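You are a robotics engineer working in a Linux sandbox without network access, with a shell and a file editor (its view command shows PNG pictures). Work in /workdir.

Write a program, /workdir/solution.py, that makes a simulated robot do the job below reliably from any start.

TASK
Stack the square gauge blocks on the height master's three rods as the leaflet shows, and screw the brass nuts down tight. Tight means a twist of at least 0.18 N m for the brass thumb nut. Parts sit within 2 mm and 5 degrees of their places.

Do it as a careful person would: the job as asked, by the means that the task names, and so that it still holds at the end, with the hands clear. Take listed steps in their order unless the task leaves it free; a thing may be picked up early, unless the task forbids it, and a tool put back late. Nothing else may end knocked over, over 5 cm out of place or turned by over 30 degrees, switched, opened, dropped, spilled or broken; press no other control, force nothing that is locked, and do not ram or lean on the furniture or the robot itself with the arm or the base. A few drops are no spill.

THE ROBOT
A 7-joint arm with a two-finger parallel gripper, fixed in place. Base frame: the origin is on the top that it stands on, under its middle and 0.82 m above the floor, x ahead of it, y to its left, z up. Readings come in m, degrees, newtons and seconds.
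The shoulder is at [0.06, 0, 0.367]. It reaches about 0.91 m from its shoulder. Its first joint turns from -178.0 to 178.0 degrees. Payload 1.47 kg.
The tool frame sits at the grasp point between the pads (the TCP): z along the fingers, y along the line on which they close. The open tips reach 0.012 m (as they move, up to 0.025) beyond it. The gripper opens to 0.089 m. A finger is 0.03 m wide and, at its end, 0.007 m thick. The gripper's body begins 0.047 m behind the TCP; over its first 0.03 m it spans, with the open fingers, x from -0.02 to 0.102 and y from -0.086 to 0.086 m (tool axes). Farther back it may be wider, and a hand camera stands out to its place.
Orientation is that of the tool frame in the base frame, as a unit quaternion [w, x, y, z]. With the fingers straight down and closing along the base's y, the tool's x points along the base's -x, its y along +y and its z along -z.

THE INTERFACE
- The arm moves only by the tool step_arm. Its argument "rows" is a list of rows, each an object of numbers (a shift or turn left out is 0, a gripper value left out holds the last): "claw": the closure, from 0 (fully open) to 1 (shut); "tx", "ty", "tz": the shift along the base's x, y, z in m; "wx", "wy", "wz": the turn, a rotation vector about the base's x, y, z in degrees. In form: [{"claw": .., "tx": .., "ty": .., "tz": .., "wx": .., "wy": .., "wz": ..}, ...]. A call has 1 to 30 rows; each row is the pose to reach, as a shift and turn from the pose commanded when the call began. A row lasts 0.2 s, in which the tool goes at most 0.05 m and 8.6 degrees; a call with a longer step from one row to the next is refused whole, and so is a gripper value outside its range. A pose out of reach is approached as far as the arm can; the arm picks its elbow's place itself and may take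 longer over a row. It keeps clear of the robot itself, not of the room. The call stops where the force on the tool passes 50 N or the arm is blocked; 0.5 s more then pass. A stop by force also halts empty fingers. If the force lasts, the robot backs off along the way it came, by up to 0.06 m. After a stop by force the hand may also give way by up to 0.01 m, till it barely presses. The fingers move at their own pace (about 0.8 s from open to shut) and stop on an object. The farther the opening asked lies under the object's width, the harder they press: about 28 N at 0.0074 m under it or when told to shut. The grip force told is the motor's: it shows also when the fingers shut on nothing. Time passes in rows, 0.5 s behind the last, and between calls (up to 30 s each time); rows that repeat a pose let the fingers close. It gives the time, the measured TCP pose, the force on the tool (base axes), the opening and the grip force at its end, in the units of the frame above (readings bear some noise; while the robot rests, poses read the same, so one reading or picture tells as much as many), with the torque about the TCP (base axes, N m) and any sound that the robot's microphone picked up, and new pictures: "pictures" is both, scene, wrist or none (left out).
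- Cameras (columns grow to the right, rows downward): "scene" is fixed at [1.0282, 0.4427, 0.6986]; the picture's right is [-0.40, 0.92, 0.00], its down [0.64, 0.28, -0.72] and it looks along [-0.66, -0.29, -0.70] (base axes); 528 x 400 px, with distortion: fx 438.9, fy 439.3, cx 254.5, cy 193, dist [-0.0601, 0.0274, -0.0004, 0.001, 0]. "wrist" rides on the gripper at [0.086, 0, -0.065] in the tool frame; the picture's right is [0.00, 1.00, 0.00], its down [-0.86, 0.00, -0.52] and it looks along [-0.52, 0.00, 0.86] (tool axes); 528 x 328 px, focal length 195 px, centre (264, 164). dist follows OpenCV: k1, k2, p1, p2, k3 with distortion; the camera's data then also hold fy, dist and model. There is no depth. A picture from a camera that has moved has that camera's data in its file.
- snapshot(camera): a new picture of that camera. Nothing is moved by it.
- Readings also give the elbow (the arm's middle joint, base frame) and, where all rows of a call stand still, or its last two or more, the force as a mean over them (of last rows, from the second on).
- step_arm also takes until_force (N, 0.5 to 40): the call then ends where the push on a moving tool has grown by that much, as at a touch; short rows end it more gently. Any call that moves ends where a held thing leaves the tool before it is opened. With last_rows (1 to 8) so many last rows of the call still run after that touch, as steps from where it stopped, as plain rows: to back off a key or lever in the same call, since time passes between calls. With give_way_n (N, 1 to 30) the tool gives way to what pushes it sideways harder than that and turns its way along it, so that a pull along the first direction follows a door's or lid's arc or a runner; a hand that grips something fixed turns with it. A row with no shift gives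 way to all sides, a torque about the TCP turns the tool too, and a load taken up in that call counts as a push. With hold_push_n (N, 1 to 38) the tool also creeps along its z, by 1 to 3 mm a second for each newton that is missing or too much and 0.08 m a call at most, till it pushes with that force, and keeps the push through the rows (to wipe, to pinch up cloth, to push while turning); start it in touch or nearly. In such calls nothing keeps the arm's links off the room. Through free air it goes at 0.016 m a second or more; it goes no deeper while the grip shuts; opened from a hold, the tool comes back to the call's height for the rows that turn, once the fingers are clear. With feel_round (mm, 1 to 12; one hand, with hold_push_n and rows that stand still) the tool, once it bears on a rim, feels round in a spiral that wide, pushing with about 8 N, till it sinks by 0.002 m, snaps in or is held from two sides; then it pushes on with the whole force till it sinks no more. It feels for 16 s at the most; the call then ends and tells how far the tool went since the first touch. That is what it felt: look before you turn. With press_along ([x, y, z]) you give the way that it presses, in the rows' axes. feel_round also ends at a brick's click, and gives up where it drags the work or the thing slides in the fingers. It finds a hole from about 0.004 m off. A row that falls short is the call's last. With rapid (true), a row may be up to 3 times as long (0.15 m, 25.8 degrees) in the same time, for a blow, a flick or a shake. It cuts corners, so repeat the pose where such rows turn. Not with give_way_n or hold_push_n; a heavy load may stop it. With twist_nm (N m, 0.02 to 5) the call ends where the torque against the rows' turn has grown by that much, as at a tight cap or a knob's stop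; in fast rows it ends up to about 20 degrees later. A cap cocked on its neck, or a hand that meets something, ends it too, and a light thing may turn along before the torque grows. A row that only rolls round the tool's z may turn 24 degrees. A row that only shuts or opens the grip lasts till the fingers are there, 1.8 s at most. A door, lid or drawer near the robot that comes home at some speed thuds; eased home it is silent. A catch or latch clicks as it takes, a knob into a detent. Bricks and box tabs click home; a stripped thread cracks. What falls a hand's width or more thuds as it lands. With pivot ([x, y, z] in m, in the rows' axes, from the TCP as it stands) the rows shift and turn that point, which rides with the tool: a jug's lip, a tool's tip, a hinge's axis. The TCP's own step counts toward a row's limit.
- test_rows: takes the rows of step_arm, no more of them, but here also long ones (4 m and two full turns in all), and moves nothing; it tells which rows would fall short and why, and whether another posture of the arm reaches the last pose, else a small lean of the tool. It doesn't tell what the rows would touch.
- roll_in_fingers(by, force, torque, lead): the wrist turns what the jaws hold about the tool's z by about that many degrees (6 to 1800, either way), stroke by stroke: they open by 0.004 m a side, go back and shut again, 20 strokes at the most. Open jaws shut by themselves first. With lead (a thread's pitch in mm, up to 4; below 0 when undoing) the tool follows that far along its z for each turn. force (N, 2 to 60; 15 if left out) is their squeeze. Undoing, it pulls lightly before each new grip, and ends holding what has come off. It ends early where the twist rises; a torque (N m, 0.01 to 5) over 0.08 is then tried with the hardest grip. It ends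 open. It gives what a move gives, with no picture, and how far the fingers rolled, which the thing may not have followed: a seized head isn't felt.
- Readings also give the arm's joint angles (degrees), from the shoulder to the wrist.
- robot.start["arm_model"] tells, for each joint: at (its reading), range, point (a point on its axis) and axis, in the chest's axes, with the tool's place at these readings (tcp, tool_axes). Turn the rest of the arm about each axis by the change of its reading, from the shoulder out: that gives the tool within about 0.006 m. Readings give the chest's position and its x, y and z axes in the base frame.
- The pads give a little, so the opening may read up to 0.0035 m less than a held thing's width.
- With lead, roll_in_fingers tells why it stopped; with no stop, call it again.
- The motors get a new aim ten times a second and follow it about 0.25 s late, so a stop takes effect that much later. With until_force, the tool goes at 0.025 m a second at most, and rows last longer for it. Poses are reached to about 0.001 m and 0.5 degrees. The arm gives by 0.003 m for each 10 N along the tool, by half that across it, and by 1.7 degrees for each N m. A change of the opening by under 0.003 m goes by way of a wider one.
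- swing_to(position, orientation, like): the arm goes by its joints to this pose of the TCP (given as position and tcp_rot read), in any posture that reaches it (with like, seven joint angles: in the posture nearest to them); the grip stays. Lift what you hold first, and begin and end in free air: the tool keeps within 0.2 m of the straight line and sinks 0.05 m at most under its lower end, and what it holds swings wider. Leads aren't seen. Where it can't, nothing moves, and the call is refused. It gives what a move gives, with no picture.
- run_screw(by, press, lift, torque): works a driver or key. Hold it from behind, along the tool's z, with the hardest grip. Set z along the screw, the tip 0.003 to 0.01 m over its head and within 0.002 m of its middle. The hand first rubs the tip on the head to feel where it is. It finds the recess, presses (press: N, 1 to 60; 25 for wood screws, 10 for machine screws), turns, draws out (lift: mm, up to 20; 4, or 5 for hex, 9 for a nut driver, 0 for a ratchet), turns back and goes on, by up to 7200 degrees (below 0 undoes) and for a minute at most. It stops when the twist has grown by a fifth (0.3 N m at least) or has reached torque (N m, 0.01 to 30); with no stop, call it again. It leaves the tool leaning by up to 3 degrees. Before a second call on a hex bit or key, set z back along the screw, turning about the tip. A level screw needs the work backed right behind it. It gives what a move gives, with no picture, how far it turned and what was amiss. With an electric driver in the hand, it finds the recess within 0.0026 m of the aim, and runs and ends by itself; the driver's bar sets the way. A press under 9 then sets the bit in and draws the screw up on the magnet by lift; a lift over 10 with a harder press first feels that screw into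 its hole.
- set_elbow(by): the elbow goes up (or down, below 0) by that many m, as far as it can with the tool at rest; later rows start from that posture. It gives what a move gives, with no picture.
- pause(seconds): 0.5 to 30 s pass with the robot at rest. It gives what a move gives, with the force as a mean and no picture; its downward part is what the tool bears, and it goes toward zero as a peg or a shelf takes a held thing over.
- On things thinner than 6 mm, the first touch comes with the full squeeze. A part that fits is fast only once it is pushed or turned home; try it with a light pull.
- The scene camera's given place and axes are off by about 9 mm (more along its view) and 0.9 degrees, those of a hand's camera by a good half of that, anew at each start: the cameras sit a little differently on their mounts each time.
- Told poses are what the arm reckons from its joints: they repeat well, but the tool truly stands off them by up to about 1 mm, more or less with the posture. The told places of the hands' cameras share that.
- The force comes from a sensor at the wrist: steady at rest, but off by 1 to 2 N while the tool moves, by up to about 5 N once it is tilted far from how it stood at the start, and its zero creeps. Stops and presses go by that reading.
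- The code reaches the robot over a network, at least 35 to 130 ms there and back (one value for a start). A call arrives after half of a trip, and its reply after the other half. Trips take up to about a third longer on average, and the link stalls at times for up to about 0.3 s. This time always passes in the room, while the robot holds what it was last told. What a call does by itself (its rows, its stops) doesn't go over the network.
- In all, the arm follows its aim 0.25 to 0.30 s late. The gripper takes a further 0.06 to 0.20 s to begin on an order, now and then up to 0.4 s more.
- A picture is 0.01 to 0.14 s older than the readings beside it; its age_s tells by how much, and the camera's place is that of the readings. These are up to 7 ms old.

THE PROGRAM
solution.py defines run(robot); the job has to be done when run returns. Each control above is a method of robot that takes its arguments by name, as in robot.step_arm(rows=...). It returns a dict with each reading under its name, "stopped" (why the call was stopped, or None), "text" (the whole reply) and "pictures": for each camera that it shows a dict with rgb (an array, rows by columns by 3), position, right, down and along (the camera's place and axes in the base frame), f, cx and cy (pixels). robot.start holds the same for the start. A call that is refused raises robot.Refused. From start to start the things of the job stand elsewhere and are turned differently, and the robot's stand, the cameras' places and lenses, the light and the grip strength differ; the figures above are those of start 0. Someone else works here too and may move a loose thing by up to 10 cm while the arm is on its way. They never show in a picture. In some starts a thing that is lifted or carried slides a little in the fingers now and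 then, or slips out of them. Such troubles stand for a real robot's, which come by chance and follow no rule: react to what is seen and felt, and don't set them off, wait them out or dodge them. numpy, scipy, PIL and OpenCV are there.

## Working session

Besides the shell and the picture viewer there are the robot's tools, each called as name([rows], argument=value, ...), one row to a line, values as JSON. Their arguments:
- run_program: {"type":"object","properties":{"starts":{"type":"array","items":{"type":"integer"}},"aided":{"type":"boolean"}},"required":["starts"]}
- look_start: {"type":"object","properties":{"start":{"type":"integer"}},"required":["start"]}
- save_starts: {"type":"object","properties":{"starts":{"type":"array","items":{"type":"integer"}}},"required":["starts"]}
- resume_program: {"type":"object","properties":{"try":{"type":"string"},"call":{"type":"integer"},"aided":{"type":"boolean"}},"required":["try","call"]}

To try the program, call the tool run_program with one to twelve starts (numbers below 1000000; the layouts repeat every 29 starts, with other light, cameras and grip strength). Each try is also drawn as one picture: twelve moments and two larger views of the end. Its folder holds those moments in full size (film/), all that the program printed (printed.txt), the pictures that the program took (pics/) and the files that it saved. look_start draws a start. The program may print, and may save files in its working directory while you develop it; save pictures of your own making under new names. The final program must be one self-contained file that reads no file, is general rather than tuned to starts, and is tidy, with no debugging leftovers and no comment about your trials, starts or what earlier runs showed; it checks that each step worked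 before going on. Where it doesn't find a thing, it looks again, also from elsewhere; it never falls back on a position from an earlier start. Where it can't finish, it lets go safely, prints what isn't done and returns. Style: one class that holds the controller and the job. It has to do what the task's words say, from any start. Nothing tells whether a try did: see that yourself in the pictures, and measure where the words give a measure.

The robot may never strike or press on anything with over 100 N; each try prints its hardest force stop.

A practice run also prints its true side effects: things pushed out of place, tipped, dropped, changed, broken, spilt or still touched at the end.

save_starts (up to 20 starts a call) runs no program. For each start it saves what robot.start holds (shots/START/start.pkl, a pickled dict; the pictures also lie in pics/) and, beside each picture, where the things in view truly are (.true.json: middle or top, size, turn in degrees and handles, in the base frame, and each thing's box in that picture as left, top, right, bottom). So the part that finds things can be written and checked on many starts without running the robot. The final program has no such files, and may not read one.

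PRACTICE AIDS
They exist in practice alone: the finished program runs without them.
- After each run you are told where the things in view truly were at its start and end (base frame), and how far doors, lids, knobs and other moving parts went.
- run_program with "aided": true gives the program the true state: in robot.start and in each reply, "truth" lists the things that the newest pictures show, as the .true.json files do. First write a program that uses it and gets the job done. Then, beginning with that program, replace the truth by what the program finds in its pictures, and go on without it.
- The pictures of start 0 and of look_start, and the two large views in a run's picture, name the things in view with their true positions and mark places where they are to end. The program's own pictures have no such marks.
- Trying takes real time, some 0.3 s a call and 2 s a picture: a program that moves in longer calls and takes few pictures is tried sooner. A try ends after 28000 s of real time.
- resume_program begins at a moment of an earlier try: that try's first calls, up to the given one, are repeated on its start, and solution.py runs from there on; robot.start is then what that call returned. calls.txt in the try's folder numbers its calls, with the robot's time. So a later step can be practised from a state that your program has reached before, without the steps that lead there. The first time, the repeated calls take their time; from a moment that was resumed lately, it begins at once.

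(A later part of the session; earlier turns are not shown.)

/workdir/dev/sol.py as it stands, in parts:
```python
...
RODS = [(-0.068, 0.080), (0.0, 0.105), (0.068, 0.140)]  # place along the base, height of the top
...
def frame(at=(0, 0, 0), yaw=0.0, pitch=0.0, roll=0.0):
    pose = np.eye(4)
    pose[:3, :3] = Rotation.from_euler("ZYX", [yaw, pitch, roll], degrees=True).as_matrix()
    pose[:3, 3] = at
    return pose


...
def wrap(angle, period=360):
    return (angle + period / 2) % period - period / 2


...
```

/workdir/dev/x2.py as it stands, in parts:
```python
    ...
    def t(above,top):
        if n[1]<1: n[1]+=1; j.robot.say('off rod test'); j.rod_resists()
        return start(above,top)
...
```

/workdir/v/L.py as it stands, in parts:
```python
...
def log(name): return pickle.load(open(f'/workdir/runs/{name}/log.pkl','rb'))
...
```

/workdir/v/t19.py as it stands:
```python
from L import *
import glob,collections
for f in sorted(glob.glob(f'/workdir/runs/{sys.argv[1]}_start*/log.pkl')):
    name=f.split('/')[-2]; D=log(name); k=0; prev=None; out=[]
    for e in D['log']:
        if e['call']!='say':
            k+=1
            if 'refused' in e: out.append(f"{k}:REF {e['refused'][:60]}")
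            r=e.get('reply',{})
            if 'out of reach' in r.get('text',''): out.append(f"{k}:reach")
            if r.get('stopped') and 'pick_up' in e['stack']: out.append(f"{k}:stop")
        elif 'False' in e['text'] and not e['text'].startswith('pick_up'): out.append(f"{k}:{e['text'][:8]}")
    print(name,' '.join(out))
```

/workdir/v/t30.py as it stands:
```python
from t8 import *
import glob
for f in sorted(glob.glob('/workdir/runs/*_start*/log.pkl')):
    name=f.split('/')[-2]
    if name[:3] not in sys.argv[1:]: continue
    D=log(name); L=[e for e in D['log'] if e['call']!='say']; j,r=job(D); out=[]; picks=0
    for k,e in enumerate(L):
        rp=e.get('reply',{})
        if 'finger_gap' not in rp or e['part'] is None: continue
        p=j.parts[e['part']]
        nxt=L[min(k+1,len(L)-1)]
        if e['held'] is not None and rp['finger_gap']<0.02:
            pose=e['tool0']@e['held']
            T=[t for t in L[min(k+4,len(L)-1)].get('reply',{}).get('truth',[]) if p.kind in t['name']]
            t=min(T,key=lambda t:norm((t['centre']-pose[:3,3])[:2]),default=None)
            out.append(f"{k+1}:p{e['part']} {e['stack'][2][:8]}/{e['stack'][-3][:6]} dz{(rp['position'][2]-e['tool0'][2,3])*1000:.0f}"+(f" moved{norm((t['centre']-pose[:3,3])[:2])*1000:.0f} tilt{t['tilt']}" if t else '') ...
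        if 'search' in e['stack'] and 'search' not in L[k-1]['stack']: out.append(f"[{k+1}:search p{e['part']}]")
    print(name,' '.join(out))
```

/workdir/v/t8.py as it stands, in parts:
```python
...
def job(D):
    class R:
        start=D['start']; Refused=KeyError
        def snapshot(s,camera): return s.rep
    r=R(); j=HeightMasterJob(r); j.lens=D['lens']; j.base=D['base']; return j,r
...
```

run_program(starts=[7,13,15,18,29,31,32,34,37,38,39,40], aided=true)

```text
start 7: the program ran to its end; ended at 1403 s after 629 calls; force stops 0; side effects: none; picture: runs/024_start7/film.png
truly, at the start (base frame, m): master base middle [0.227, -0.408, 0.07], turned -49.0 degrees; square steel block middle [-0.051, -0.242, 0.01], turned -118.0 degrees; square ceramic block middle [0.427, -0.407, 0.008], turned 72.0 degrees; square carbide block middle [0.002, -0.216, 0.005], turned -128.0 degrees; square steel block middle [0.387, -0.601, 0.015], turned -89.0 degrees; square ceramic block middle [0.175, -0.235, 0.013], turned -68.0 degrees; square carbide block middle [0.402, -0.457, 0.008], turned -134.0 degrees; square steel block middle [0.341, -0.305, 0.025], turned -98.0 degrees; square ceramic block middle [0.129, -0.427, 0.018], turned 30.0 degrees; square carbide block middle [0.328, -0.569, 0.01], turned -154.0 degrees; brass thumb nut middle [0.267, -0.308, 0.007], turned -164.0 degrees; brass thumb nut middle [0.048, -0.258, 0.007], turned -125.0 degrees; brass thumb nut middle [0.107, -0.323, 0.007], turned -86.0 degrees; leaflet middle [0.468, -0.209, 0.133], turned -44.0 degrees
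truly, at the end (base frame, m): master base middle [0.227, -0.407, 0.07], turned -50.0 degrees; square steel block middle [0.183, -0.355, 0.033], turned -50.0 degrees; square ceramic block middle [0.183, -0.356, 0.05], turned 40.0 degrees; square carbide block middle [0.183, -0.356, 0.063], turned -141.0 degrees; square steel block middle [0.227, -0.408, 0.038], turned -50.0 degrees; square ceramic block middle [0.228, -0.408, 0.065], turned -50.0 degrees; square carbide block middle [0.227, -0.407, 0.085], turned -140.0 degrees; square steel block middle [0.271, -0.46, 0.048], turned -140.0 degrees; square ceramic block middle [0.272, -0.459, 0.09], turned 40.0 degrees; square carbide block middle [0.271, -0.459, 0.118], turned -140.0 degrees; brass thumb nut middle [0.271, -0.459, 0.135], turned 130.0 degrees; brass thumb nut middle [0.227, -0.407, 0.1], turned -133.0 degrees; brass thumb nut middle [0.183, -0.356, 0.075], turned -118.0 degrees; leaflet middle [0.468, -0.209, 0.133], turned -44.0 degrees
t 1403.4 calls 629 cpu 39

start 13: the program ran to its end; ended at 1552 s after 709 calls; force stops 0; side effects: none; picture: runs/024_start13/film.png
truly, at the start (base frame, m): master base middle [0.127, 0.348, 0.07], turned -100.0 degrees; square steel block middle [0.227, 0.208, 0.01], turned 67.0 degrees; square ceramic block middle [0.333, 0.312, 0.008], turned 90.0 degrees; square carbide block middle [0.281, 0.228, 0.005], turned 94.0 degrees; square steel block middle [0.3, 0.606, 0.015], turned 70.0 degrees; square ceramic block middle [0.306, 0.183, 0.013], turned -20.0 degrees; square carbide block middle [0.193, 0.601, 0.008], turned -7.0 degrees; square steel block middle [0.256, 0.389, 0.025], turned 61.0 degrees; square ceramic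 block middle [0.215, 0.541, 0.018], turned -51.0 degrees; square carbide block middle [0.306, 0.41, 0.01], turned 3.0 degrees; brass thumb nut middle [0.327, 0.555, 0.007], turned -107.0 degrees; brass thumb nut middle [0.225, 0.27, 0.007], turned 64.0 degrees; brass thumb nut middle [0.296, 0.481, 0.007], turned -147.0 degrees; leaflet middle [-0.078, 0.494, 0.133], turned 79.0 degrees
truly, at the end (base frame, m): master base middle [0.127, 0.348, 0.07], turned -100.0 degrees; square steel block middle [0.139, 0.415, 0.033], turned 80.0 degrees; square ceramic block middle [0.139, 0.414, 0.05], turned -101.0 degrees; square carbide block middle [0.139, 0.415, 0.063], turned 79.0 degrees; square steel block middle [0.127, 0.348, 0.038], turned 80.0 degrees; square ceramic block middle [0.128, 0.348, 0.065], turned -11.0 degrees; square carbide block middle [0.128, 0.348, 0.085], turned -11.0 degrees; square steel block middle [0.115, 0.281, 0.048], turned 80.0 degrees; square ceramic block middle [0.116, 0.281, 0.09], turned -10.0 degrees; square carbide block middle [0.116, 0.281, 0.118], turned -10.0 degrees; brass thumb nut middle [0.139, 0.415, 0.075], turned -159.0 degrees; brass thumb nut middle [0.116, 0.281, 0.135], turned 37.0 degrees; brass thumb nut middle [0.127, 0.348, 0.1], turned 158.0 degrees; leaflet middle [-0.078, 0.494, 0.133], turned 79.0 degrees
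t 1552.1 calls 709 cpu 55

start 15: the program ran to its end; ended at 1587 s after 674 calls; force stops 0; side effects: none; picture: runs/024_start15/film.png
truly, at the start (base frame, m): master base middle [0.417, 0.177, 0.07], turned 45.0 degrees; square steel block middle [0.205, 0.051, 0.01], turned -25.0 degrees; square ceramic block middle [0.317, 0.181, 0.008], turned 76.0 degrees; square carbide block middle [0.261, 0.016, 0.005], turned -23.0 degrees; square steel block middle [0.437, 0.036, 0.015], turned 123.0 degrees; square ceramic block middle [0.573, 0.224, 0.013], turned 88.0 degrees; square carbide block middle [0.474, 0.132, 0.008], turned 52.0 degrees; square steel block middle [0.552, 0.268, 0.025], turned 54.0 degrees; square ceramic block middle [0.316, 0.251, 0.018], turned 78.0 degrees; square carbide block middle [0.503, 0.346, 0.01], turned -162.0 degrees; brass thumb nut middle [0.408, 0.282, 0.007], turned -25.0 degrees; brass thumb nut middle [0.495, 0.082, 0.007], turned 50.0 degrees; brass thumb nut middle [0.3, 0.068, 0.007], turned -7.0 degrees; leaflet middle [0.294, 0.444, 0.133], turned 46.0 degrees
truly, at the end (base frame, m): master base middle [0.417, 0.177, 0.07], turned 45.0 degrees; square steel block middle [0.369, 0.129, 0.033], turned -45.0 degrees; square ceramic block middle [0.369, 0.13, 0.05], turned 45.0 degrees; square carbide block middle [0.368, 0.129, 0.063], turned -46.0 degrees; square steel block middle [0.417, 0.177, 0.038], turned 135.0 degrees; square ceramic block middle [0.418, 0.177, 0.065], turned 44.0 degrees; square carbide block middle [0.417, 0.177, 0.085], turned 135.0 degrees; square steel block middle [0.465, 0.225, 0.048], turned 45.0 degrees; square ceramic block middle [0.465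, 0.225, 0.09], turned 44.0 degrees; square carbide block middle [0.465, 0.225, 0.118], turned -135.0 degrees; brass thumb nut middle [0.369, 0.129, 0.075], turned -81.0 degrees; brass thumb nut middle [0.465, 0.225, 0.135], turned 23.0 degrees; brass thumb nut middle [0.417, 0.177, 0.1], turned -5.0 degrees; leaflet middle [0.294, 0.444, 0.133], turned 46.0 degrees
t 1586.5 calls 674 cpu 35

start 18: the program ran to its end; ended at 1415 s after 642 calls; force stops 0; side effects: none; picture: runs/024_start18/film.png
truly, at the start (base frame, m): master base middle [0.372, 0.356, 0.07], turned 43.0 degrees; square steel block middle [0.216, 0.328, 0.01], turned -153.0 degrees; square ceramic block middle [0.385, 0.487, 0.008], turned 93.0 degrees; square carbide block middle [0.232, 0.245, 0.005], turned 153.0 degrees; square steel block middle [0.609, 0.488, 0.015], turned -108.0 degrees; square ceramic block middle [0.288, 0.146, 0.013], turned -9.0 degrees; square carbide block middle [0.554, 0.384, 0.008], turned -54.0 degrees; square steel block middle [0.486, 0.508, 0.025], turned -21.0 degrees; square ceramic block middle [0.385, 0.213, 0.018], turned 45.0 degrees; square carbide block middle [0.29, 0.395, 0.01], turned -10.0 degrees; brass thumb nut middle [0.434, 0.287, 0.007], turned 93.0 degrees; brass thumb nut middle [0.154, 0.169, 0.007], turned -142.0 degrees; brass thumb nut middle [0.496, 0.344, 0.007], turned 100.0 degrees; leaflet middle [0.108, 0.464, 0.133], turned 53.0 degrees
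truly, at the end (base frame, m): master base middle [0.372, 0.356, 0.07], turned 42.0 degrees; square steel block middle [0.322, 0.31, 0.033], turned -137.0 degrees; square ceramic block middle [0.322, 0.31, 0.05], turned 42.0 degrees; square carbide block middle [0.322, 0.31, 0.063], turned 132.0 degrees; square steel block middle [0.373, 0.356, 0.038], turned -47.0 degrees; square ceramic block middle [0.372, 0.356, 0.065], turned 42.0 degrees; square carbide block middle [0.372, 0.356, 0.085], turned -48.0 degrees; square steel block middle [0.422, 0.402, 0.048], turned -48.0 degrees; square ceramic block middle [0.423, 0.401, 0.09], turned 42.0 degrees; square carbide block middle [0.423, 0.402, 0.118], turned -49.0 degrees; brass thumb nut middle [0.322, 0.31, 0.075], turned 63.0 degrees; brass thumb nut middle [0.422, 0.402, 0.135], turned 123.0 degrees; brass thumb nut middle [0.372, 0.356, 0.1], turned 66.0 degrees; leaflet middle [0.108, 0.464, 0.133], turned 53.0 degrees
t 1415.2 calls 642 cpu 28

start 29: the program ran to its end; ended at 1385 s after 642 calls; force stops 0; side effects: none; picture: runs/024_start29/film.png
truly, at the start (base frame, m): master base middle [0.426, 0.156, 0.07], turned 51.0 degrees; square steel block middle [0.48, 0.334, 0.01], turned -139.0 degrees; square ceramic block middle [0.588, 0.199, 0.008], turned 179.0 degrees; square carbide block middle [0.291, 0.037, 0.005], turned -56.0 degrees; square steel block middle [0.384, 0.334, 0.015], turned 57.0 degrees; square ceramic block middle [0.255, 0.004, 0.013], turned -7.0 degrees; square carbide block middle [0.665, 0.373, 0.008], turned -65.0 degrees; square steel block middle [0.613, 0.469, 0.025], turned 178.0 degrees; square ceramic block middle [0.251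, 0.083, 0.018], turned -23.0 degrees; square carbide block middle [0.533, 0.434, 0.01], turned -108.0 degrees; brass thumb nut middle [0.438, 0.377, 0.007], turned 29.0 degrees; brass thumb nut middle [0.547, 0.351, 0.007], turned -17.0 degrees; brass thumb nut middle [0.608, 0.282, 0.007], turned 102.0 degrees; leaflet middle [0.299, 0.467, 0.133], turned 39.0 degrees
truly, at the end (base frame, m): master base middle [0.426, 0.155, 0.07], turned 51.0 degrees; square steel block middle [0.383, 0.103, 0.033], turned -129.0 degrees; square ceramic block middle [0.384, 0.103, 0.05], turned 141.0 degrees; square carbide block middle [0.384, 0.103, 0.063], turned 50.0 degrees; square steel block middle [0.426, 0.156, 0.038], turned -39.0 degrees; square ceramic block middle [0.427, 0.155, 0.065], turned -40.0 degrees; square carbide block middle [0.426, 0.155, 0.085], turned -129.0 degrees; square steel block middle [0.469, 0.209, 0.048], turned -129.0 degrees; square ceramic block middle [0.469, 0.209, 0.09], turned -39.0 degrees; square carbide block middle [0.469, 0.209, 0.118], turned -129.0 degrees; brass thumb nut middle [0.426, 0.155, 0.1], turned -17.0 degrees; brass thumb nut middle [0.383, 0.103, 0.075], turned -30.0 degrees; brass thumb nut middle [0.469, 0.208, 0.135], turned 24.0 degrees; leaflet middle [0.299, 0.467, 0.133], turned 39.0 degrees
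t 1385.0 calls 642 cpu 40

start 31: the program ran to its end; ended at 1440 s after 687 calls; force stops 0; side effects: none; picture: runs/024_start31/film.png
truly, at the start (base frame, m): master base middle [0.42, -0.17, 0.07], turned 0.0 degrees; square steel block middle [0.32, -0.052, 0.01], turned 83.0 degrees; square ceramic block middle [0.445, -0.267, 0.008], turned 92.0 degrees; square carbide block middle [0.283, -0.223, 0.005], turned 172.0 degrees; square steel block middle [0.692, -0.149, 0.015], turned -152.0 degrees; square ceramic block middle [0.479, -0.094, 0.013], turned 96.0 degrees; square carbide block middle [0.527, -0.037, 0.008], turned 174.0 degrees; square steel block middle [0.675, -0.225, 0.025], turned -171.0 degrees; square ceramic block middle [0.285, -0.279, 0.018], turned 26.0 degrees; square carbide block middle [0.598, -0.255, 0.01], turned -95.0 degrees; brass thumb nut middle [0.235, -0.145, 0.007], turned -83.0 degrees; brass thumb nut middle [0.372, -0.245, 0.007], turned 33.0 degrees; brass thumb nut middle [0.219, -0.059, 0.007], turned -161.0 degrees
truly, at the end (base frame, m): master base middle [0.42, -0.17, 0.07], turned 0.0 degrees; square steel block middle [0.352, -0.169, 0.033], turned 89.0 degrees; square ceramic block middle [0.352, -0.17, 0.05], turned -1.0 degrees; square carbide block middle [0.352, -0.169, 0.063], turned 179.0 degrees; square steel block middle [0.42, -0.171, 0.038], turned -90.0 degrees; square ceramic block middle [0.42, -0.17, 0.065], turned -1.0 degrees; square carbide block middle [0.42, -0.17, 0.085], turned -91.0 degrees; square steel block middle [0.488, -0.17, 0.048], turned 180.0 degrees; square ceramic block middle [0.488, -0.17, 0.09], turned 89.0 degrees; square carbide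 block middle [0.488, -0.17, 0.118], turned -91.0 degrees; brass thumb nut middle [0.42, -0.17, 0.1], turned -126.0 degrees; brass thumb nut middle [0.352, -0.17, 0.075], turned -6.0 degrees; brass thumb nut middle [0.488, -0.17, 0.135], turned 95.0 degrees; leaflet middle [0.453, 0.103, 0.133], turned -1.0 degrees
t 1440.1 calls 687 cpu 43

start 32: the program ran to its end; ended at 1404 s after 638 calls; force stops 0; side effects: none; picture: runs/024_start32/film.png
truly, at the start (base frame, m): master base middle [0.439, 0.261, 0.07], turned 52.0 degrees; square steel block middle [0.335, 0.156, 0.01], turned 155.0 degrees; square ceramic block middle [0.503, 0.449, 0.008], turned 3.0 degrees; square carbide block middle [0.271, 0.177, 0.005], turned -13.0 degrees; square steel block middle [0.341, 0.39, 0.015], turned -101.0 degrees; square ceramic block middle [0.372, 0.083, 0.013], turned -37.0 degrees; square carbide block middle [0.616, 0.409, 0.008], turned 52.0 degrees; square steel block middle [0.568, 0.373, 0.025], turned -68.0 degrees; square ceramic block middle [0.376, 0.434, 0.018], turned 29.0 degrees; square carbide block middle [0.587, 0.49, 0.01], turned 34.0 degrees; brass thumb nut middle [0.225, 0.042, 0.007], turned -163.0 degrees; brass thumb nut middle [0.656, 0.481, 0.007], turned -22.0 degrees; brass thumb nut middle [0.582, 0.269, 0.007], turned -62.0 degrees; leaflet middle [0.178, 0.431, 0.133], turned 45.0 degrees
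truly, at the end (base frame, m): master base middle [0.439, 0.261, 0.07], turned 52.0 degrees; square steel block middle [0.397, 0.207, 0.033], turned 142.0 degrees; square ceramic block middle [0.397, 0.208, 0.05], turned -38.0 degrees; square carbide block middle [0.397, 0.207, 0.063], turned -39.0 degrees; square steel block middle [0.439, 0.261, 0.038], turned -128.0 degrees; square ceramic block middle [0.439, 0.261, 0.065], turned -39.0 degrees; square carbide block middle [0.439, 0.261, 0.085], turned 51.0 degrees; square steel block middle [0.48, 0.315, 0.048], turned -38.0 degrees; square ceramic block middle [0.481, 0.315, 0.09], turned 52.0 degrees; square carbide block middle [0.481, 0.315, 0.118], turned 51.0 degrees; brass thumb nut middle [0.48, 0.314, 0.135], turned -129.0 degrees; brass thumb nut middle [0.439, 0.261, 0.1], turned 12.0 degrees; brass thumb nut middle [0.397, 0.207, 0.075], turned -146.0 degrees; leaflet middle [0.178, 0.431, 0.133], turned 45.0 degrees
t 1404.2 calls 638 cpu 35

start 34: the program ran to its end; ended at 1731 s after 764 calls; force stops 0; side effects: none; picture: runs/024_start34/film.png
truly, at the start (base frame, m): master base middle [0.388, 0.183, 0.07], turned 52.0 degrees; square steel block middle [0.163, -0.009, 0.01], turned 116.0 degrees; square ceramic block middle [0.315, 0.256, 0.008], turned -110.0 degrees; square carbide block middle [0.5, 0.291, 0.005], turned -132.0 degrees; square steel block middle [0.528, 0.326, 0.015], turned 164.0 degrees; square ceramic block middle [0.274, 0.185, 0.013], turned 153.0 degrees; square carbide block middle [0.459, 0.378, 0.008], turned 120.0 degrees; square steel block middle [0.631, 0.311, 0.025], turned -53.0 degrees; square ceramic block middle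 [0.313, 0.024, 0.018], turned 131.0 degrees; square carbide block middle [0.417, 0.093, 0.01], turned 69.0 degrees; brass thumb nut middle [0.185, 0.124, 0.007], turned 49.0 degrees; brass thumb nut middle [0.6, 0.275, 0.007], turned 71.0 degrees; brass thumb nut middle [0.408, 0.324, 0.007], turned 88.0 degrees
truly, at the end (base frame, m): master base middle [0.388, 0.183, 0.07], turned 52.0 degrees; square steel block middle [0.346, 0.13, 0.033], turned -128.0 degrees; square ceramic block middle [0.347, 0.13, 0.05], turned -128.0 degrees; square carbide block middle [0.346, 0.13, 0.063], turned -129.0 degrees; square steel block middle [0.388, 0.184, 0.038], turned 142.0 degrees; square ceramic block middle [0.388, 0.183, 0.065], turned 142.0 degrees; square carbide block middle [0.388, 0.183, 0.085], turned 142.0 degrees; square steel block middle [0.43, 0.237, 0.048], turned -38.0 degrees; square ceramic block middle [0.429, 0.237, 0.09], turned 142.0 degrees; square carbide block middle [0.43, 0.237, 0.118], turned 51.0 degrees; brass thumb nut middle [0.43, 0.237, 0.135], turned -67.0 degrees; brass thumb nut middle [0.388, 0.183, 0.1], turned 79.0 degrees; brass thumb nut middle [0.346, 0.13, 0.075], turned 37.0 degrees; leaflet middle [0.225, 0.421, 0.133], turned 42.0 degrees
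t 1730.9 calls 764 cpu 44

start 37: the program ran to its end; ended at 1400 s after 640 calls; force stops 0; side effects: none; picture: runs/024_start37/film.png
truly, at the start (base frame, m): master base middle [0.292, -0.45, 0.07], turned -41.0 degrees; square steel block middle [0.179, -0.515, 0.01], turned -47.0 degrees; square ceramic block middle [0.447, -0.449, 0.008], turned -22.0 degrees; square carbide block middle [0.167, -0.377, 0.005], turned -152.0 degrees; square steel block middle [0.252, -0.579, 0.015], turned 18.0 degrees; square ceramic block middle [0.31, -0.356, 0.013], turned 47.0 degrees; square carbide block middle [0.46, -0.599, 0.008], turned 116.0 degrees; square steel block middle [0.555, -0.458, 0.025], turned 122.0 degrees; square ceramic block middle [0.337, -0.671, 0.018], turned -53.0 degrees; square carbide block middle [0.376, -0.642, 0.01], turned -131.0 degrees; brass thumb nut middle [0.268, -0.25, 0.007], turned 48.0 degrees; brass thumb nut middle [0.086, -0.397, 0.007], turned -106.0 degrees; brass thumb nut middle [0.15, -0.195, 0.007], turned -65.0 degrees
truly, at the end (base frame, m): master base middle [0.292, -0.45, 0.07], turned -41.0 degrees; square steel block middle [0.241, -0.406, 0.033], turned -41.0 degrees; square ceramic block middle [0.24, -0.406, 0.05], turned -42.0 degrees; square carbide block middle [0.24, -0.406, 0.063], turned -132.0 degrees; square steel block middle [0.291, -0.451, 0.038], turned 49.0 degrees; square ceramic block middle [0.292, -0.451, 0.065], turned -42.0 degrees; square carbide block middle [0.291, -0.451, 0.085], turned 138.0 degrees; square steel block middle [0.343, -0.495, 0.048], turned 138.0 degrees; square ceramic block middle [0.343, -0.496, 0.09], turned -42.0 degrees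; square carbide block middle [0.343, -0.496, 0.118], turned -132.0 degrees; brass thumb nut middle [0.241, -0.405, 0.075], turned -2.0 degrees; brass thumb nut middle [0.292, -0.45, 0.1], turned -131.0 degrees; brass thumb nut middle [0.343, -0.495, 0.135], turned -61.0 degrees; leaflet middle [0.431, -0.181, 0.133], turned -53.0 degrees
t 1399.7 calls 640 cpu 28

start 38: the program ran to its end; ended at 2945 s after 1081 calls; force stops 0; side effects: none; picture: runs/024_start38/film.png
truly, at the start (base frame, m): master base middle [0.205, 0.325, 0.07], turned 97.0 degrees; square steel block middle [0.3, 0.399, 0.01], turned 143.0 degrees; square ceramic block middle [0.259, 0.48, 0.008], turned 122.0 degrees; square carbide block middle [0.102, 0.342, 0.005], turned 166.0 degrees; square steel block middle [0.181, 0.495, 0.015], turned -105.0 degrees; square ceramic block middle [0.217, 0.155, 0.013], turned 71.0 degrees; square carbide block middle [0.105, 0.62, 0.008], turned -99.0 degrees; square steel block middle [0.162, 0.583, 0.025], turned 41.0 degrees; square ceramic block middle [0.12, 0.28, 0.018], turned 95.0 degrees; square carbide block middle [0.31, 0.5, 0.01], turned -138.0 degrees; brass thumb nut middle [0.166, 0.185, 0.007], turned -98.0 degrees; brass thumb nut middle [0.231, 0.538, 0.007], turned 171.0 degrees; brass thumb nut middle [0.124, 0.47, 0.007], turned 13.0 degrees; leaflet middle [-0.031, 0.451, 0.133], turned 89.0 degrees
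truly, at the end (base frame, m): master base middle [0.205, 0.325, 0.07], turned 96.0 degrees; square steel block middle [0.212, 0.257, 0.033], turned -174.0 degrees; square ceramic block middle [0.212, 0.257, 0.05], turned 96.0 degrees; square carbide block middle [0.212, 0.258, 0.063], turned 95.0 degrees; square steel block middle [0.205, 0.325, 0.038], turned -174.0 degrees; square ceramic block middle [0.205, 0.325, 0.065], turned 95.0 degrees; square carbide block middle [0.205, 0.325, 0.085], turned 5.0 degrees; square steel block middle [0.198, 0.393, 0.048], turned 96.0 degrees; square ceramic block middle [0.197, 0.393, 0.09], turned -174.0 degrees; square carbide block middle [0.198, 0.393, 0.118], turned -175.0 degrees; brass thumb nut middle [0.205, 0.325, 0.1], turned -128.0 degrees; brass thumb nut middle [0.198, 0.393, 0.135], turned 108.0 degrees; brass thumb nut middle [0.212, 0.257, 0.075], turned -45.0 degrees; leaflet middle [-0.031, 0.451, 0.133], turned 89.0 degrees
The fingers slid on the brass nut for rod 1 before it was felt to be tight.
The fingers slid on the brass nut for rod 2 before it was felt to be tight.
The fingers slid on the brass nut for rod 3 before it was felt to be tight.
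t 2945.4 calls 1081 cpu 38

start 39: the program ran to its end; ended at 1373 s after 635 calls; force stops 0; side effects: none; picture: runs/024_start39/film.png
truly, at the start (base frame, m): master base middle [0.222, 0.385, 0.07], turned 92.0 degrees; square steel block middle [0.148, 0.396, 0.01], turned 7.0 degrees; square ceramic block middle [0.143, 0.304, 0.008], turned 157.0 degrees; square carbide block middle [0.124, 0.473, 0.005], turned 135.0 degrees; square steel block middle [0.168, 0.609, 0.015], turned -75.0 degrees; square ceramic block middle [0.056, 0.312, 0.013], turned 47.0 degrees; square carbide block middle [0.202, 0.557, 0.008], turned -123.0 degrees; square steel block middle [0.267, 0.622, 0.025], turned -52.0 degrees; square ceramic block middle [0.326, 0.35, 0.018], turned -136.0 degrees; square carbide block middle [0.103, 0.548, 0.01], turned -148.0 degrees; brass thumb nut middle [0.327, 0.28, 0.007], turned 7.0 degrees; brass thumb nut middle [0.298, 0.57, 0.007], turned 86.0 degrees; brass thumb nut middle [0.318, 0.4, 0.007], turned 75.0 degrees
truly, at the end (base frame, m): master base middle [0.222, 0.385, 0.07], turned 92.0 degrees; square steel block middle [0.223, 0.317, 0.033], turned 2.0 degrees; square ceramic block middle [0.224, 0.318, 0.05], turned 2.0 degrees; square carbide block middle [0.223, 0.317, 0.063], turned 91.0 degrees; square steel block middle [0.222, 0.386, 0.038], turned -88.0 degrees; square ceramic block middle [0.221, 0.386, 0.065], turned 1.0 degrees; square carbide block middle [0.221, 0.385, 0.085], turned -88.0 degrees; square steel block middle [0.22, 0.454, 0.048], turned 1.0 degrees; square ceramic block middle [0.219, 0.453, 0.09], turned -88.0 degrees; square carbide block middle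 [0.219, 0.454, 0.118], turned -178.0 degrees; brass thumb nut middle [0.22, 0.453, 0.135], turned -6.0 degrees; brass thumb nut middle [0.224, 0.317, 0.075], turned -16.0 degrees; brass thumb nut middle [0.222, 0.385, 0.1], turned 33.0 degrees; leaflet middle [-0.1, 0.454, 0.133], turned 88.0 degrees
t 1372.5 calls 635 cpu 32

start 40: the program ran to its end; ended at 1645 s after 711 calls; force stops 0; side effects: none; picture: runs/024_start40/film.png
truly, at the start (base frame, m): master base middle [0.22, -0.49, 0.07], turned -41.0 degrees; square steel block middle [0.151, -0.533, 0.01], turned 1.0 degrees; square ceramic block middle [0.353, -0.556, 0.008], turned -121.0 degrees; square carbide block middle [0.043, -0.215, 0.005], turned 98.0 degrees; square steel block middle [0.511, -0.554, 0.015], turned -83.0 degrees; square ceramic block middle [0.027, -0.385, 0.013], turned 55.0 degrees; square carbide block middle [0.442, -0.473, 0.008], turned -73.0 degrees; square steel block middle [0.284, -0.687, 0.025], turned 150.0 degrees; square ceramic block middle [0.126, -0.23, 0.018], turned -76.0 degrees; square carbide block middle [0.309, -0.465, 0.01], turned -176.0 degrees; brass thumb nut middle [0.164, -0.263, 0.007], turned 148.0 degrees; brass thumb nut middle [0.284, -0.343, 0.007], turned -97.0 degrees; brass thumb nut middle [0.263, -0.406, 0.007], turned -63.0 degrees; leaflet middle [0.387, -0.189, 0.133], turned -49.0 degrees
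truly, at the end (base frame, m): master base middle [0.22, -0.49, 0.07], turned -41.0 degrees; square steel block middle [0.169, -0.445, 0.033], turned 47.0 degrees; square ceramic block middle [0.169, -0.445, 0.05], turned -133.0 degrees; square carbide block middle [0.169, -0.445, 0.063], turned -133.0 degrees; square steel block middle [0.22, -0.489, 0.038], turned -43.0 degrees; square ceramic block middle [0.22, -0.489, 0.065], turned 47.0 degrees; square carbide block middle [0.22, -0.49, 0.085], turned -133.0 degrees; square steel block middle [0.271, -0.535, 0.048], turned -133.0 degrees; square ceramic block middle [0.271, -0.535, 0.09], turned -43.0 degrees; square carbide block middle [0.271, -0.535, 0.118], turned 137.0 degrees; brass thumb nut middle [0.271, -0.535, 0.135], turned 127.0 degrees; brass thumb nut middle [0.169, -0.445, 0.075], turned -145.0 degrees; brass thumb nut middle [0.22, -0.49, 0.1], turned -114.0 degrees; leaflet middle [0.387, -0.189, 0.133], turned -49.0 degrees
t 1644.8 calls 711 cpu 28
```

```bash
cd /workdir/v; cat t13.py; python t19.py 024 | cut -c1-200; python t30.py 024; python - <<'E'
from t8 import *
import glob
for f in sorted(glob.glob('/workdir/runs/024_start*/log.pkl')):
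    name=f.split('/')[-2]; D=log(name); L=D['log']; out=[]
    for i,e in enumerate(L):
        if e['call']=='say' and 'rod test' in e['text']:
            y=L[i+1]['tool0'][:3,1]; out.append(f"{e['text'][:3]} {(np.array(L[i+2]['reply']['wrist_force'])-L[i+1]['reply']['wrist_force'])@y:.1f}")
    print(name,out)
E
```

```text
from L import *
import glob
for f in sorted(glob.glob(f'/workdir/runs/{sys.argv[1]}_start*/log.pkl')):
    name=f.split('/')[-2]; D=log(name); out={}
    L=[e for e in D['log'] if e['call']!='say']
    for k,e in enumerate(L):
        if e['call']=='step_arm' and 'twist_nm' in e['kw']:
            r=e['reply']; o=out.setdefault(e['part'],[0,''])
            if e['kw']['twist_nm']<.1: o[0]+=1; ff=r['finger_force']
            else: o[1]+=f" {'S' if r['stopped'] else ''}{r['moment'][2]-L[k-1]['reply']['moment'][2]:.2f}"
    if out: print(name,ff,list(out.values()))
024_start13 49:rod_resi 76:reach 76:approach 124:find_top 135:approach 135:put_on_r 240:find_top
024_start15 48:rod_resi
024_start18 52:rod_resi
024_start29 46:rod_resi 157:find_top
024_start31 49:rod_resi 127:find_top 240:find_top
024_start32 30:REF it found no way there; nothing moved 56:rod_resi
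024_start34 44:REF it found no way there; nothing moved 45:REF it found no way there; nothing moved 46:REF it found no way there; nothing moved 47:REF it found no way there; nothing moved 48:REF it fo
024_start37 55:rod_resi 134:find_top
024_start38 46:rod_resi
024_start39 45:find_top 59:rod_resi 178:find_top
024_start40 51:rod_resi
024_start7 50:rod_resi
024_start13 [118:search p3] 135:p3 g/approa dz6 moved43 tilt0 [136:search p3] 155:p3 g/pick_u dz68 moved51 tilt0 156:p3 g/approa dz-19 moved44 tilt0 157:p3 g/glide dz-40 moved1 tilt90 158:p3 g/put_do dz-9 moved1 tilt90 233:p6 g/pick_u dz66 moved10 tilt0 [234:search p6]
024_start15 
024_start18 
024_start29 [148:search p6]
024_start31 [115:search p3] [220:search p7]
024_start32 
024_start34 
024_start37 [128:search p4]
024_start38 
024_start39 [37:search p0] 169:p6 g/pick_u dz69 moved2 tilt0 [170:search p6]
024_start40 
024_start7 
024_start13 ['off -0.2', 'on  4.5', 'on  5.6', 'on  3.0']
024_start15 ['off -0.4', 'on  6.9', 'on  3.7', 'on  4.1']
024_start18 ['off -0.0', 'on  4.2', 'on  4.2', 'on  3.7']
024_start29 ['off 0.2', 'on  5.6', 'on  3.9', 'on  4.6']
024_start31 ['off -0.0', 'on  5.3', 'on  5.2', 'on  3.5']
024_start32 ['off -0.2', 'on  4.1', 'on  5.1', 'on  5.8']
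024_start34 ['off -0.0', 'on  4.6', 'on  4.1', 'on  5.9']
024_start37 ['off -0.4', 'on  4.2', 'on  4.8', 'on  4.7']
024_start38 ['off 0.1', 'on  5.0', 'on  5.5', 'on  5.1']
024_start39 ['off 0.2', 'on  5.2', 'on  5.2', 'on  4.9']
024_start40 ['off 0.1', 'on  5.0', 'on  4.2', 'on  4.1']
024_start7 ['off -0.1', 'on  4.1', 'on  4.5', 'on  5.5']
```

```bash
cd /workdir; python v/L.py 024_start13 72 80 | cut -c1-170; python v/L.py 024_start13 112 172 | grep -v "look/snap\|inspect/look" | cut -c1-170; echo; python v/L.py 024_start34 38 75 | cut -c1-150
```

```text
72 p1 g/put_on_ro/g/slide_dow [2] tz=-77.9 until_force=5 | t102 [126.7, 348.2, 62.7] F[0.3, 0.2, -0.3] Mz0.01 g24.1 stopped in row 2: the force on the tool changed by as 
      # slide_down -> None
73 p1 g/put_on_ro/let_go/set_gap [1]   | t102 [126.7, 348.3, 62.7] F[0.3, 0.5, 0.0] Mz0.01 g35.5 
74 p1 g/put_on_ro [3] tz=112.6  | t104 [126.7, 347.4, 175.0] F[0.1, 0.4, -0.3] Mz0.01 g35.5 
      # put_on_rod -> True
75 p2 g/pick_up/g/approach/travel/swing swing_to | t112 [235.5, 354.6, 160.3] F[0.2, 0.2, -0.1] Mz0.00 g35.5 
76 p2 g/pick_up/g/approach/travel/glide [2] tz=-40.2,wx=-0.4  | t113 [235.7, 354.5, 159.5] F[0.3, 0.3, 0.0] Mz0.00 g35.5 
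      # approach -> False
      # pick_up -> False
77 p2 g/pick_up/g/approach/travel/swing swing_to | t124 [220.7, 409.0, 160.1] F[0.4, 0.5, -0.3] Mz-0.02 g35.5 
78 p2 g/pick_up/g/approach/travel/glide [2] tx=-0.4,tz=-40.0  | t125 [220.0, 408.4, 119.9] F[0.6, 0.3, 0.1] Mz-0.02 g35.5 
      # approach -> True
79 p2 g/pick_up/g/look_agai/snap snapshot
      # look_again -> True
80 p2 g/pick_up/glide [1] tx=1.4,wz=-1.5  | t126 [221.2, 409.2, 119.8] F[0.5, 0.4, -0.2] Mz-0.02 g35.5 
112 p3 g/pick_up/g/look_agai/snap snapshot
      # look_again -> True
113 p3 g/pick_up/glide [1] tx=-0.3,tz=0.4,wz=-1.2  | t166 [333.3, 312.8, 98.7] F[0.2, 0.4, 0.0] Mz0.01 g35.9 
114 p3 g/pick_up/glide [2] tx=-0.6,tz=-70.7 until_force=6 | t170 [333.0, 312.3, 27.2] F[0.1, 0.3, 0.1] Mz0.01 g35.9 
115 p3 g/pick_up/set_gap [1]   | t171 [332.9, 312.3, 27.2] F[0.1, 0.3, 0.0] Mz0.01 g0.0 
116 p3 g/pick_up/set_gap [1]   | t172 [332.0, 311.9, 27.4] F[0.2, 0.5, -0.1] Mz0.01 g35.9 
117 p3 g/pick_up [4] tx=1.3,ty=0.9,tz=71.3  | t174 [333.1, 313.5, 99.8] F[0.5, 0.4, 0.0] Mz0.01 g35.9 
      # pick_up -> False
      # find_toppled -> False
      # search -> None
127 p3 g/pick_up/set_gap [1]   | t187 [310.3, 215.8, 127.8] F[0.2, 0.6, 0.1] Mz0.01 g35.5 
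128 p3 g/pick_up/g/approach/travel/swing swing_to | t192 [337.1, 225.0, 98.1] F[-0.1, 0.4, 0.1] Mz0.01 g35.5 
      # approach -> True
129 p3 g/pick_up/g/look_agai/snap snapshot
      # look_again -> True
130 p3 g/pick_up/glide [1] tx=-0.3  | t192 [336.6, 224.4, 97.7] F[0.1, 0.6, -0.2] Mz0.01 g35.5 
131 p3 g/pick_up/glide [2] ty=0.5,tz=-69.7,wy=0.3 until_force=6 | t196 [336.3, 225.1, 28.3] F[0.3, 0.3, 0.2] Mz0.01 g35.5 
132 p3 g/pick_up/set_gap [1]   | t197 [336.3, 225.2, 28.2] F[0.1, 0.6, 0.3] Mz0.02 g24.1 
133 p3 g/pick_up/snap snapshot
134 p3 g/pick_up [4] tx=0.3,ty=-0.8,tz=69.5  | t198 [336.4, 225.0, 97.7] F[0.3, 0.6, -0.2] Mz0.01 g21.5 
      # pick_up -> True
135 p3 g/put_on_ro/g/approach/travel/swing swing_to | t199 [308.2, 280.0, 103.9] F[-10.6, 14.2, 1.7] Mz0.04 g0.0 the held thing left the tool; the commanded pose is now t
      # approach -> False
      # put_on_rod -> False
      # find_toppled -> True
      # search -> None
149 p3 g/pick_up/set_gap [1]   | t228 [338.5, 136.6, 95.7] F[0.2, 0.6, 0.0] Mz0.01 g36.3 
150 p3 g/pick_up/g/approach/travel/swing swing_to | t230 [341.5, 157.3, 102.2] F[0.1, 0.8, 0.1] Mz0.02 g36.3 
      # approach -> True
151 p3 g/pick_up/glide [1] ty=-0.5  | t231 [342.3, 156.0, 102.2] F[0.1, 0.9, 0.1] Mz0.02 g36.3 
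152 p3 g/pick_up/glide [2] tx=-1.5,ty=-12.5,tz=-68.7 until_force=6 | t234 [340.9, 144.1, 33.8] F[0.1, 0.6, 0.3] Mz0.02 g36.3 
153 p3 g/pick_up/set_gap [1]   | t236 [340.5, 143.7, 33.8] F[-0.1, 0.7, 0.2] Mz0.01 g15.2 
154 p3 g/pick_up/snap snapshot
155 p3 g/pick_up [4] tx=1.8,ty=12.3,tz=68.4  | t237 [342.3, 155.9, 101.5] F[0.1, 0.9, -0.3] Mz0.00 g15.2 
      # pick_up -> True
156 p3 g/put_down/g/approach/travel/swing swing_to | t239 [324.9, 315.8, 82.9] F[0.5, 0.5, -0.4] Mz0.01 g15.2 
      # approach -> True
157 p3 g/put_down/glide [2] ty=1.2,tz=-41.4 until_force=4 | t242 [325.6, 317.4, 42.7] F[0.1, 0.8, -0.3] Mz0.03 g15.2 
158 p3 g/put_down [5] tz=-14.0 until_force=3 | t243 [325.7, 317.4, 34.0] F[0.3, 1.0, 0.4] Mz0.03 g15.2 stopped in row 5: the force on the tool changed by as much a
159 p3 g/put_down/let_go/set_gap [1]   | t244 [325.6, 317.3, 33.9] F[0.1, 0.7, 0.1] Mz0.03 g35.5 
160 p3 g/put_down/glide [2] tx=-0.7,ty=-1.5,tz=49.0,wy=0.4,wz=0.5  | t246 [324.7, 316.8, 82.7] F[0.1, 0.9, 0.3] Mz0.03 g35.5 
      # put_down -> None
161 p3 g/pick_up/g/approach/travel/swing swing_to | t249 [285.8, 360.1, 90.3] F[0.0, 0.8, 0.1] Mz-0.03 g35.5 
      # approach -> True
162 p3 g/pick_up/glide [1] tx=0.4,ty=-0.6,tz=0.8  | t250 [286.4, 359.2, 91.4] F[0.2, 0.6, -0.2] Mz-0.02 g35.5 
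163 p3 g/pick_up/glide [2] tx=26.7,ty=-26.7,tz=-59.0 until_force=6 | t253 [313.1, 331.6, 32.2] F[-0.2, 0.8, 0.1] Mz-0.01 g35.5 
164 p3 g/pick_up/set_gap [1]   | t254 [313.9, 332.1, 32.9] F[0.1, 0.7, 0.2] Mz-0.02 g24.1 
165 p3 g/pick_up/snap snapshot
166 p3 g/pick_up [4] tx=-27.5,ty=27.1,tz=58.5  | t256 [285.6, 358.9, 90.9] F[0.2, 0.5, -0.6] Mz-0.02 g24.1 
      # pick_up -> True
167 p3 g/put_down/g/approach/travel/swing swing_to | t258 [281.0, 584.0, 119.4] F[0.1, 0.5, -0.7] Mz0.02 g24.1 
168 p3 g/put_down/g/approach/travel/glide [5] tz=-39.3,wx=26.2,wy=26.1  | t260 [281.2, 584.3, 80.7] F[-0.2, 0.6, -0.2] Mz0.04 g24.1 
      # approach -> True
169 p3 g/put_down/glide [2] tx=-0.3,ty=-0.4,tz=-42.6 until_force=4 | t262 [280.6, 583.5, 38.1] F[0.0, 0.5, -0.2] Mz0.04 g24.1 
170 p3 g/put_down [5] tz=-14.0 until_force=3 | t264 [280.4, 584.1, 28.3] F[0.3, 0.6, 0.7] Mz0.05 g24.1 stopped in row 5: the force on the tool changed by as much a
171 p3 g/put_down/let_go/set_gap [1]   | t266 [281.0, 583.3, 28.1] F[-0.1, 0.5, 0.3] Mz0.04 g36.3 
172 p3 g/put_down/glide [2] ty=1.0,tz=52.6,wx=-0.4,wz=0.5  | t267 [280.3, 584.2, 80.4] F[-0.1, 0.5, 0.3] Mz0.04 g36.3 
      # put_down -> None

38 p0 g/pick_up/glide [1]   | t59 [217.5, 19.8, 81.1] F[-0.9, -1.7, 1.0] Mz-0.07 g35.9 
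39 p0 g/pick_up/glide [2] tx=-44.0,ty=-23.4,tz=-49.4 until_force=6 | t62 [173.0, -4.0, 31.8] F[-1.1, -1.5, 1.0] Mz-0.04 g35.9 
40 p0 g/pick_up/set_gap [1]   | t64 [172.9, -4.1, 31.8] F[-1.3, -1.3, 1.4] Mz-0.02 g23.9 
41 p0 g/pick_up/snap snapshot
42 p0 g/pick_up [4] tx=44.6,ty=23.9,tz=49.3  | t65 [217.5, 20.2, 81.2] F[-0.6, -1.4, 0.4] Mz-0.06 g23.9 
      # pick_up -> True
43 p0 g/put_on_ro/g/approach/travel/glide [1] tz=40.0  | t67 [218.1, 19.9, 121.0] F[-0.8, -1.3, 0.6] Mz-0.04 g23.9 
44 p0 g/put_on_ro/g/approach/travel/swing swing_to REFUSED it found no way there; nothing moved
45 p0 g/put_on_ro/g/approach/travel/swing swing_to REFUSED it found no way there; nothing moved
46 p0 g/put_on_ro/g/approach/travel/swing swing_to REFUSED it found no way there; nothing moved
47 p0 g/put_on_ro/g/approach/travel/swing swing_to REFUSED it found no way there; nothing moved
48 p0 g/put_on_ro/g/approach/travel/swing swing_to REFUSED it found no way there; nothing moved
49 p0 g/put_on_ro/g/approach/travel/swing swing_to REFUSED it found no way there; nothing moved
50 p0 g/put_on_ro/g/approach/travel/swing swing_to REFUSED it found no way there; nothing moved
51 p0 g/put_on_ro/g/approach/travel/swing swing_to REFUSED it found no way there; nothing moved
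      # approach -> False
      # put_on_rod -> False
52 p0 g/put_down/g/approach/travel/swing swing_to | t69 [217.2, 19.9, 81.0] F[-1.1, -1.4, 0.4] Mz-0.03 g23.9 
      # approach -> True
53 p0 g/put_down/glide [2] tx=-43.7,ty=-23.8,tz=-41.3 until_force=4 | t72 [173.1, -4.6, 40.1] F[-1.1, -1.7, 0.0] Mz-0.05 g23.9 
54 p0 g/put_down [5] tz=-14.0 until_force=3 | t74 [173.8, -4.4, 31.8] F[-0.8, -1.7, 1.3] Mz-0.07 g23.9 stopped in row 5: the force on the tool changed
55 p0 g/put_down/let_go/set_gap [1]   | t75 [173.6, -4.5, 31.8] F[-0.9, -1.8, 1.0] Mz-0.07 g35.5 
56 p0 g/put_down/glide [2] tx=43.6,ty=24.4,tz=49.2,wz=-0.5  | t76 [216.9, 19.9, 80.7] F[-0.9, -1.6, 1.2] Mz-0.06 g35.5 
      # put_down -> None
57 p0 g/refind_ba/look_roun/look/set_gap [1]   | t77 [216.8, 19.8, 81.2] F[-0.8, -1.7, 1.0] Mz-0.06 g88.7 
58 p0 g/refind_ba/look_roun/look/travel/swing swing_to | t79 [381.0, 168.7, 217.9] F[0.0, -0.6, 0.2] Mz0.00 g88.7 
59 p0 g/refind_ba/look_roun/look/travel/glide [2] tx=-0.3,tz=-40.2  | t80 [380.4, 168.8, 177.2] F[0.1, -0.4, 0.5] Mz0.00 g88.7 
60 p0 g/refind_ba/look_roun/look/snap snapshot
61 p0 g/refind_ba/look_roun/look/travel/swing swing_to | t83 [409.4, 152.1, 163.1] F[0.1, -0.2, 0.2] Mz-0.01 g88.7 
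62 p0 g/refind_ba/look_roun/look/snap snapshot
63 p0 g/refind_ba/look_roun/look/travel/swing swing_to | t84 [404.9, 183.3, 196.5] F[0.3, -0.1, 0.2] Mz-0.01 g88.7 
64 p0 g/refind_ba/look_roun/look/snap snapshot
65 p0 g/refind_ba/look_roun/look/travel/swing swing_to | t87 [407.0, 215.6, 163.6] F[0.2, -0.6, 0.2] Mz0.00 g88.7 
66 p0 g/refind_ba/look_roun/look/snap snapshot
67 p0 g/refind_ba/look_roun/look/travel/swing swing_to | t89 [380.3, 198.9, 196.7] F[0.0, -0.5, 0.1] Mz0.00 g88.7 
68 p0 g/refind_ba/look_roun/look/snap snapshot
69 p0 g/refind_ba/look_roun/look/travel/swing swing_to | t91 [358.1, 186.5, 175.9] F[0.2, -0.3, 0.2] Mz0.00 g88.7 
70 p0 g/refind_ba/look_roun/look/snap snapshot
      # refind_base -> None
71 p0 g/pick_up/set_gap [1]   | t95 [357.9, 186.6, 175.7] F[0.2, -0.2, 0.3] Mz0.00 g36.5 
72 p0 g/pick_up/g/approach/travel/glide [2] tz=40.0  | t96 [357.6, 185.9, 215.5] F[-0.1, -0.3, 0.3] Mz0.00 g36.5 
73 p0 g/pick_up/g/approach/travel/swing swing_to | t103 [224.9, 22.8, 67.6] F[-0.1, -0.5, 0.7] Mz0.00 g36.5 
74 p0 g/pick_up/g/approach/travel/glide [5] tx=0.3,wx=-17.4,wy=32.8  | t105 [224.9, 23.6, 67.7] F[-0.9, -2.3, 1.6] Mz-0.15 g36.5 
      # approach -> True
75 p0 g/pick_up/g/look_agai/snap snapshot
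      # look_again -> True
```

```bash
cd /workdir/v; cat > t31.py <<'E'
from t8 import *
import glob
for name in sys.argv[1:]:
    D=log(name); L=[e for e in D['log'] if e['call']!='say']; j,r=job(D)
    for part in (9,10,11):
        at=(D['base']@frame((RODS[part-9][0],0,0)))[:2,3]; out=[]; prev=None; tot=0; n=0; ff=None
        E=[(k,e) for k,e in enumerate(L) if e['part']==part and 'twist_nm' in e.get('kw',{})]
        rd=[x for x in E if 'run_down' in x[1]['stack']][-2:]; tg=[x for x in E if 'tighten' in x[1]['stack']]
        for k,e in rd+tg:
            rp=e['reply']; T=[t for t in rp.get('truth',[]) if 'nut' in t['name'] and norm(t['centre'][:2]-at)<.01]
            y=T[0]['yaw'] if T else np.nan
            if prev is not None: tot+=wrap(prev-y) if 'tighten' in e['stack'] else 0
            prev=y; ff=rp['finger_force']
            out.append(f"{'S' if rp['stopped'] else ''}{tot:.0f}/{rp['moment'][2]:.2f}")
        print(name,part,ff,len(tg),' '.join(out[1:8]),'..',' '.join(out[8:-6:8]),'..',' '.join(out[-6:]))
E
python t31.py 024_start38 024_start7 024_start34 024_start40 024_start15 023_start16
```

```text
024_start38 9 19.5 84 S0/-0.06 20/0.08 21/0.11 23/0.07 24/0.14 25/0.10 26/0.12 .. 27/0.09 32/0.07 36/0.06 38/0.09 40/0.13 41/0.12 42/0.13 43/0.13 44/0.11 .. 45/0.12 45/0.05 45/0.08 45/0.04 46/0.03 46/0.04
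024_start38 10 20.5 84 S0/0.02 24/0.10 26/0.01 27/0.03 28/0.09 30/0.11 31/0.09 .. 32/0.07 37/0.03 41/0.03 43/0.12 45/0.11 47/0.11 48/0.03 49/0.08 50/0.00 .. 51/0.09 51/0.04 51/0.05 51/0.06 51/0.05 51/0.06
024_start38 11 19.5 84 S0/-0.01 20/0.09 21/0.04 23/0.05 24/0.05 25/0.07 27/0.04 .. 28/0.03 35/0.05 39/0.05 42/0.05 44/-0.01 45/0.05 47/0.05 48/0.10 49/0.05 .. 50/0.13 50/0.09 50/0.11 50/0.14 50/0.08 50/0.09
024_start7 9 28.2 28 S0/-0.06 22/0.24 24/0.20 26/0.18 28/0.22 31/0.13 32/0.14 .. 33/0.15 41/0.17 .. 46/0.17 46/0.15 S46/-0.15 47/0.18 47/0.24 48/0.16
024_start7 10 27.9 28 S0/-0.07 27/0.22 29/0.15 31/0.17 33/0.16 35/0.17 36/0.17 .. 37/0.19 45/0.21 .. 50/0.21 50/0.18 S50/-0.17 51/0.20 51/0.20 52/0.22
024_start7 11 28.0 24 S0/-0.08 34/0.14 36/0.25 38/0.15 40/0.16 42/0.18 43/0.18 .. 45/0.19 53/0.22 .. 56/0.20 56/0.20 S56/-0.18 57/0.25 58/0.18 58/0.18
024_start34 9 24.4 36 S0/-0.06 31/0.08 33/0.18 35/0.21 36/0.12 38/0.10 39/0.15 .. 41/0.16 48/0.12 53/0.18 .. 56/0.14 57/0.15 S57/-0.16 57/0.20 57/0.13 57/0.16
024_start34 10 24.5 32 S0/-0.07 15/0.12 16/0.11 18/0.20 20/0.21 22/0.23 23/0.14 .. 24/0.18 32/0.13 36/0.20 .. 38/0.18 38/0.20 S38/-0.18 39/0.20 39/0.21 39/0.16
024_start34 11 24.5 40 S0/-0.13 18/0.21 20/0.15 22/0.16 24/0.18 25/0.19 26/0.02 .. 27/0.16 35/0.12 40/0.11 43/0.19 .. 45/0.20 45/0.16 45/0.18 46/0.18 S46/-0.14 46/0.20
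024_start40 9 24.9 36 S0/0.03 23/0.10 25/0.17 26/0.10 28/0.12 29/0.14 30/0.19 .. 31/0.17 37/0.15 40/0.13 .. 43/0.18 43/0.19 S44/-0.01 44/0.16 44/0.10 45/0.17
024_start40 10 24.9 40 S0/-0.09 17/0.10 18/0.11 20/0.21 22/0.18 23/0.13 24/0.09 .. 25/0.15 31/0.10 35/0.13 38/0.11 .. 39/0.12 40/0.16 S40/-0.09 40/0.18 40/0.15 40/0.15
024_start40 11 24.4 36 S0/-0.08 21/0.11 23/0.14 25/0.06 26/0.11 27/0.13 29/0.08 .. 30/0.13 37/0.16 41/0.13 .. 44/0.09 44/0.19 S44/-0.04 45/0.18 45/0.05 45/0.19
024_start15 9 25.8 40 S0/-0.06 16/0.17 18/0.14 19/0.15 21/0.18 22/0.19 24/0.18 .. 25/0.12 31/0.16 35/0.15 39/0.20 .. 40/0.19 40/0.13 41/0.15 41/0.15 S41/-0.11 41/0.20
024_start15 10 25.7 36 S0/-0.06 24/0.10 26/0.12 28/0.20 29/0.15 30/0.13 32/0.08 .. 33/0.18 40/0.18 44/0.14 .. 48/0.15 48/0.16 S48/-0.12 48/0.20 49/0.15 49/0.15
024_start15 11 25.6 32 S0/-0.10 19/0.17 21/0.13 22/0.14 24/0.18 25/0.17 26/0.19 .. 27/0.14 35/0.13 39/0.09 .. 41/0.14 41/0.15 S41/-0.11 42/0.17 42/0.12 42/0.17
023_start16 9 21.3 56 S0/-0.08 22/0.15 23/0.14 25/0.10 26/0.08 28/0.08 29/0.10 .. 30/0.10 36/0.13 40/0.16 43/0.13 45/0.13 46/0.11 .. 47/0.15 47/0.10 S47/-0.10 47/0.15 47/0.13 48/0.16
023_start16 10 21.0 72 S0/-0.07 17/0.12 19/0.16 21/0.16 22/0.14 23/0.12 25/0.14 .. 26/0.12 32/0.12 36/0.15 39/0.14 41/0.13 43/0.14 45/0.12 46/0.12 .. 47/0.14 S47/-0.13 47/0.04 47/0.12 47/0.14 47/0.12
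023_start16 11 21.5 84 S0/-0.08 21/0.11 22/0.17 24/0.14 26/0.07 27/0.09 28/0.12 .. 30/0.13 37/0.14 41/0.12 44/0.11 46/0.10 48/0.01 49/0.12 51/0.13 52/0.13 .. 53/0.10 53/0.15 53/0.16 53/0.16 53/0.13 53/0.10
```

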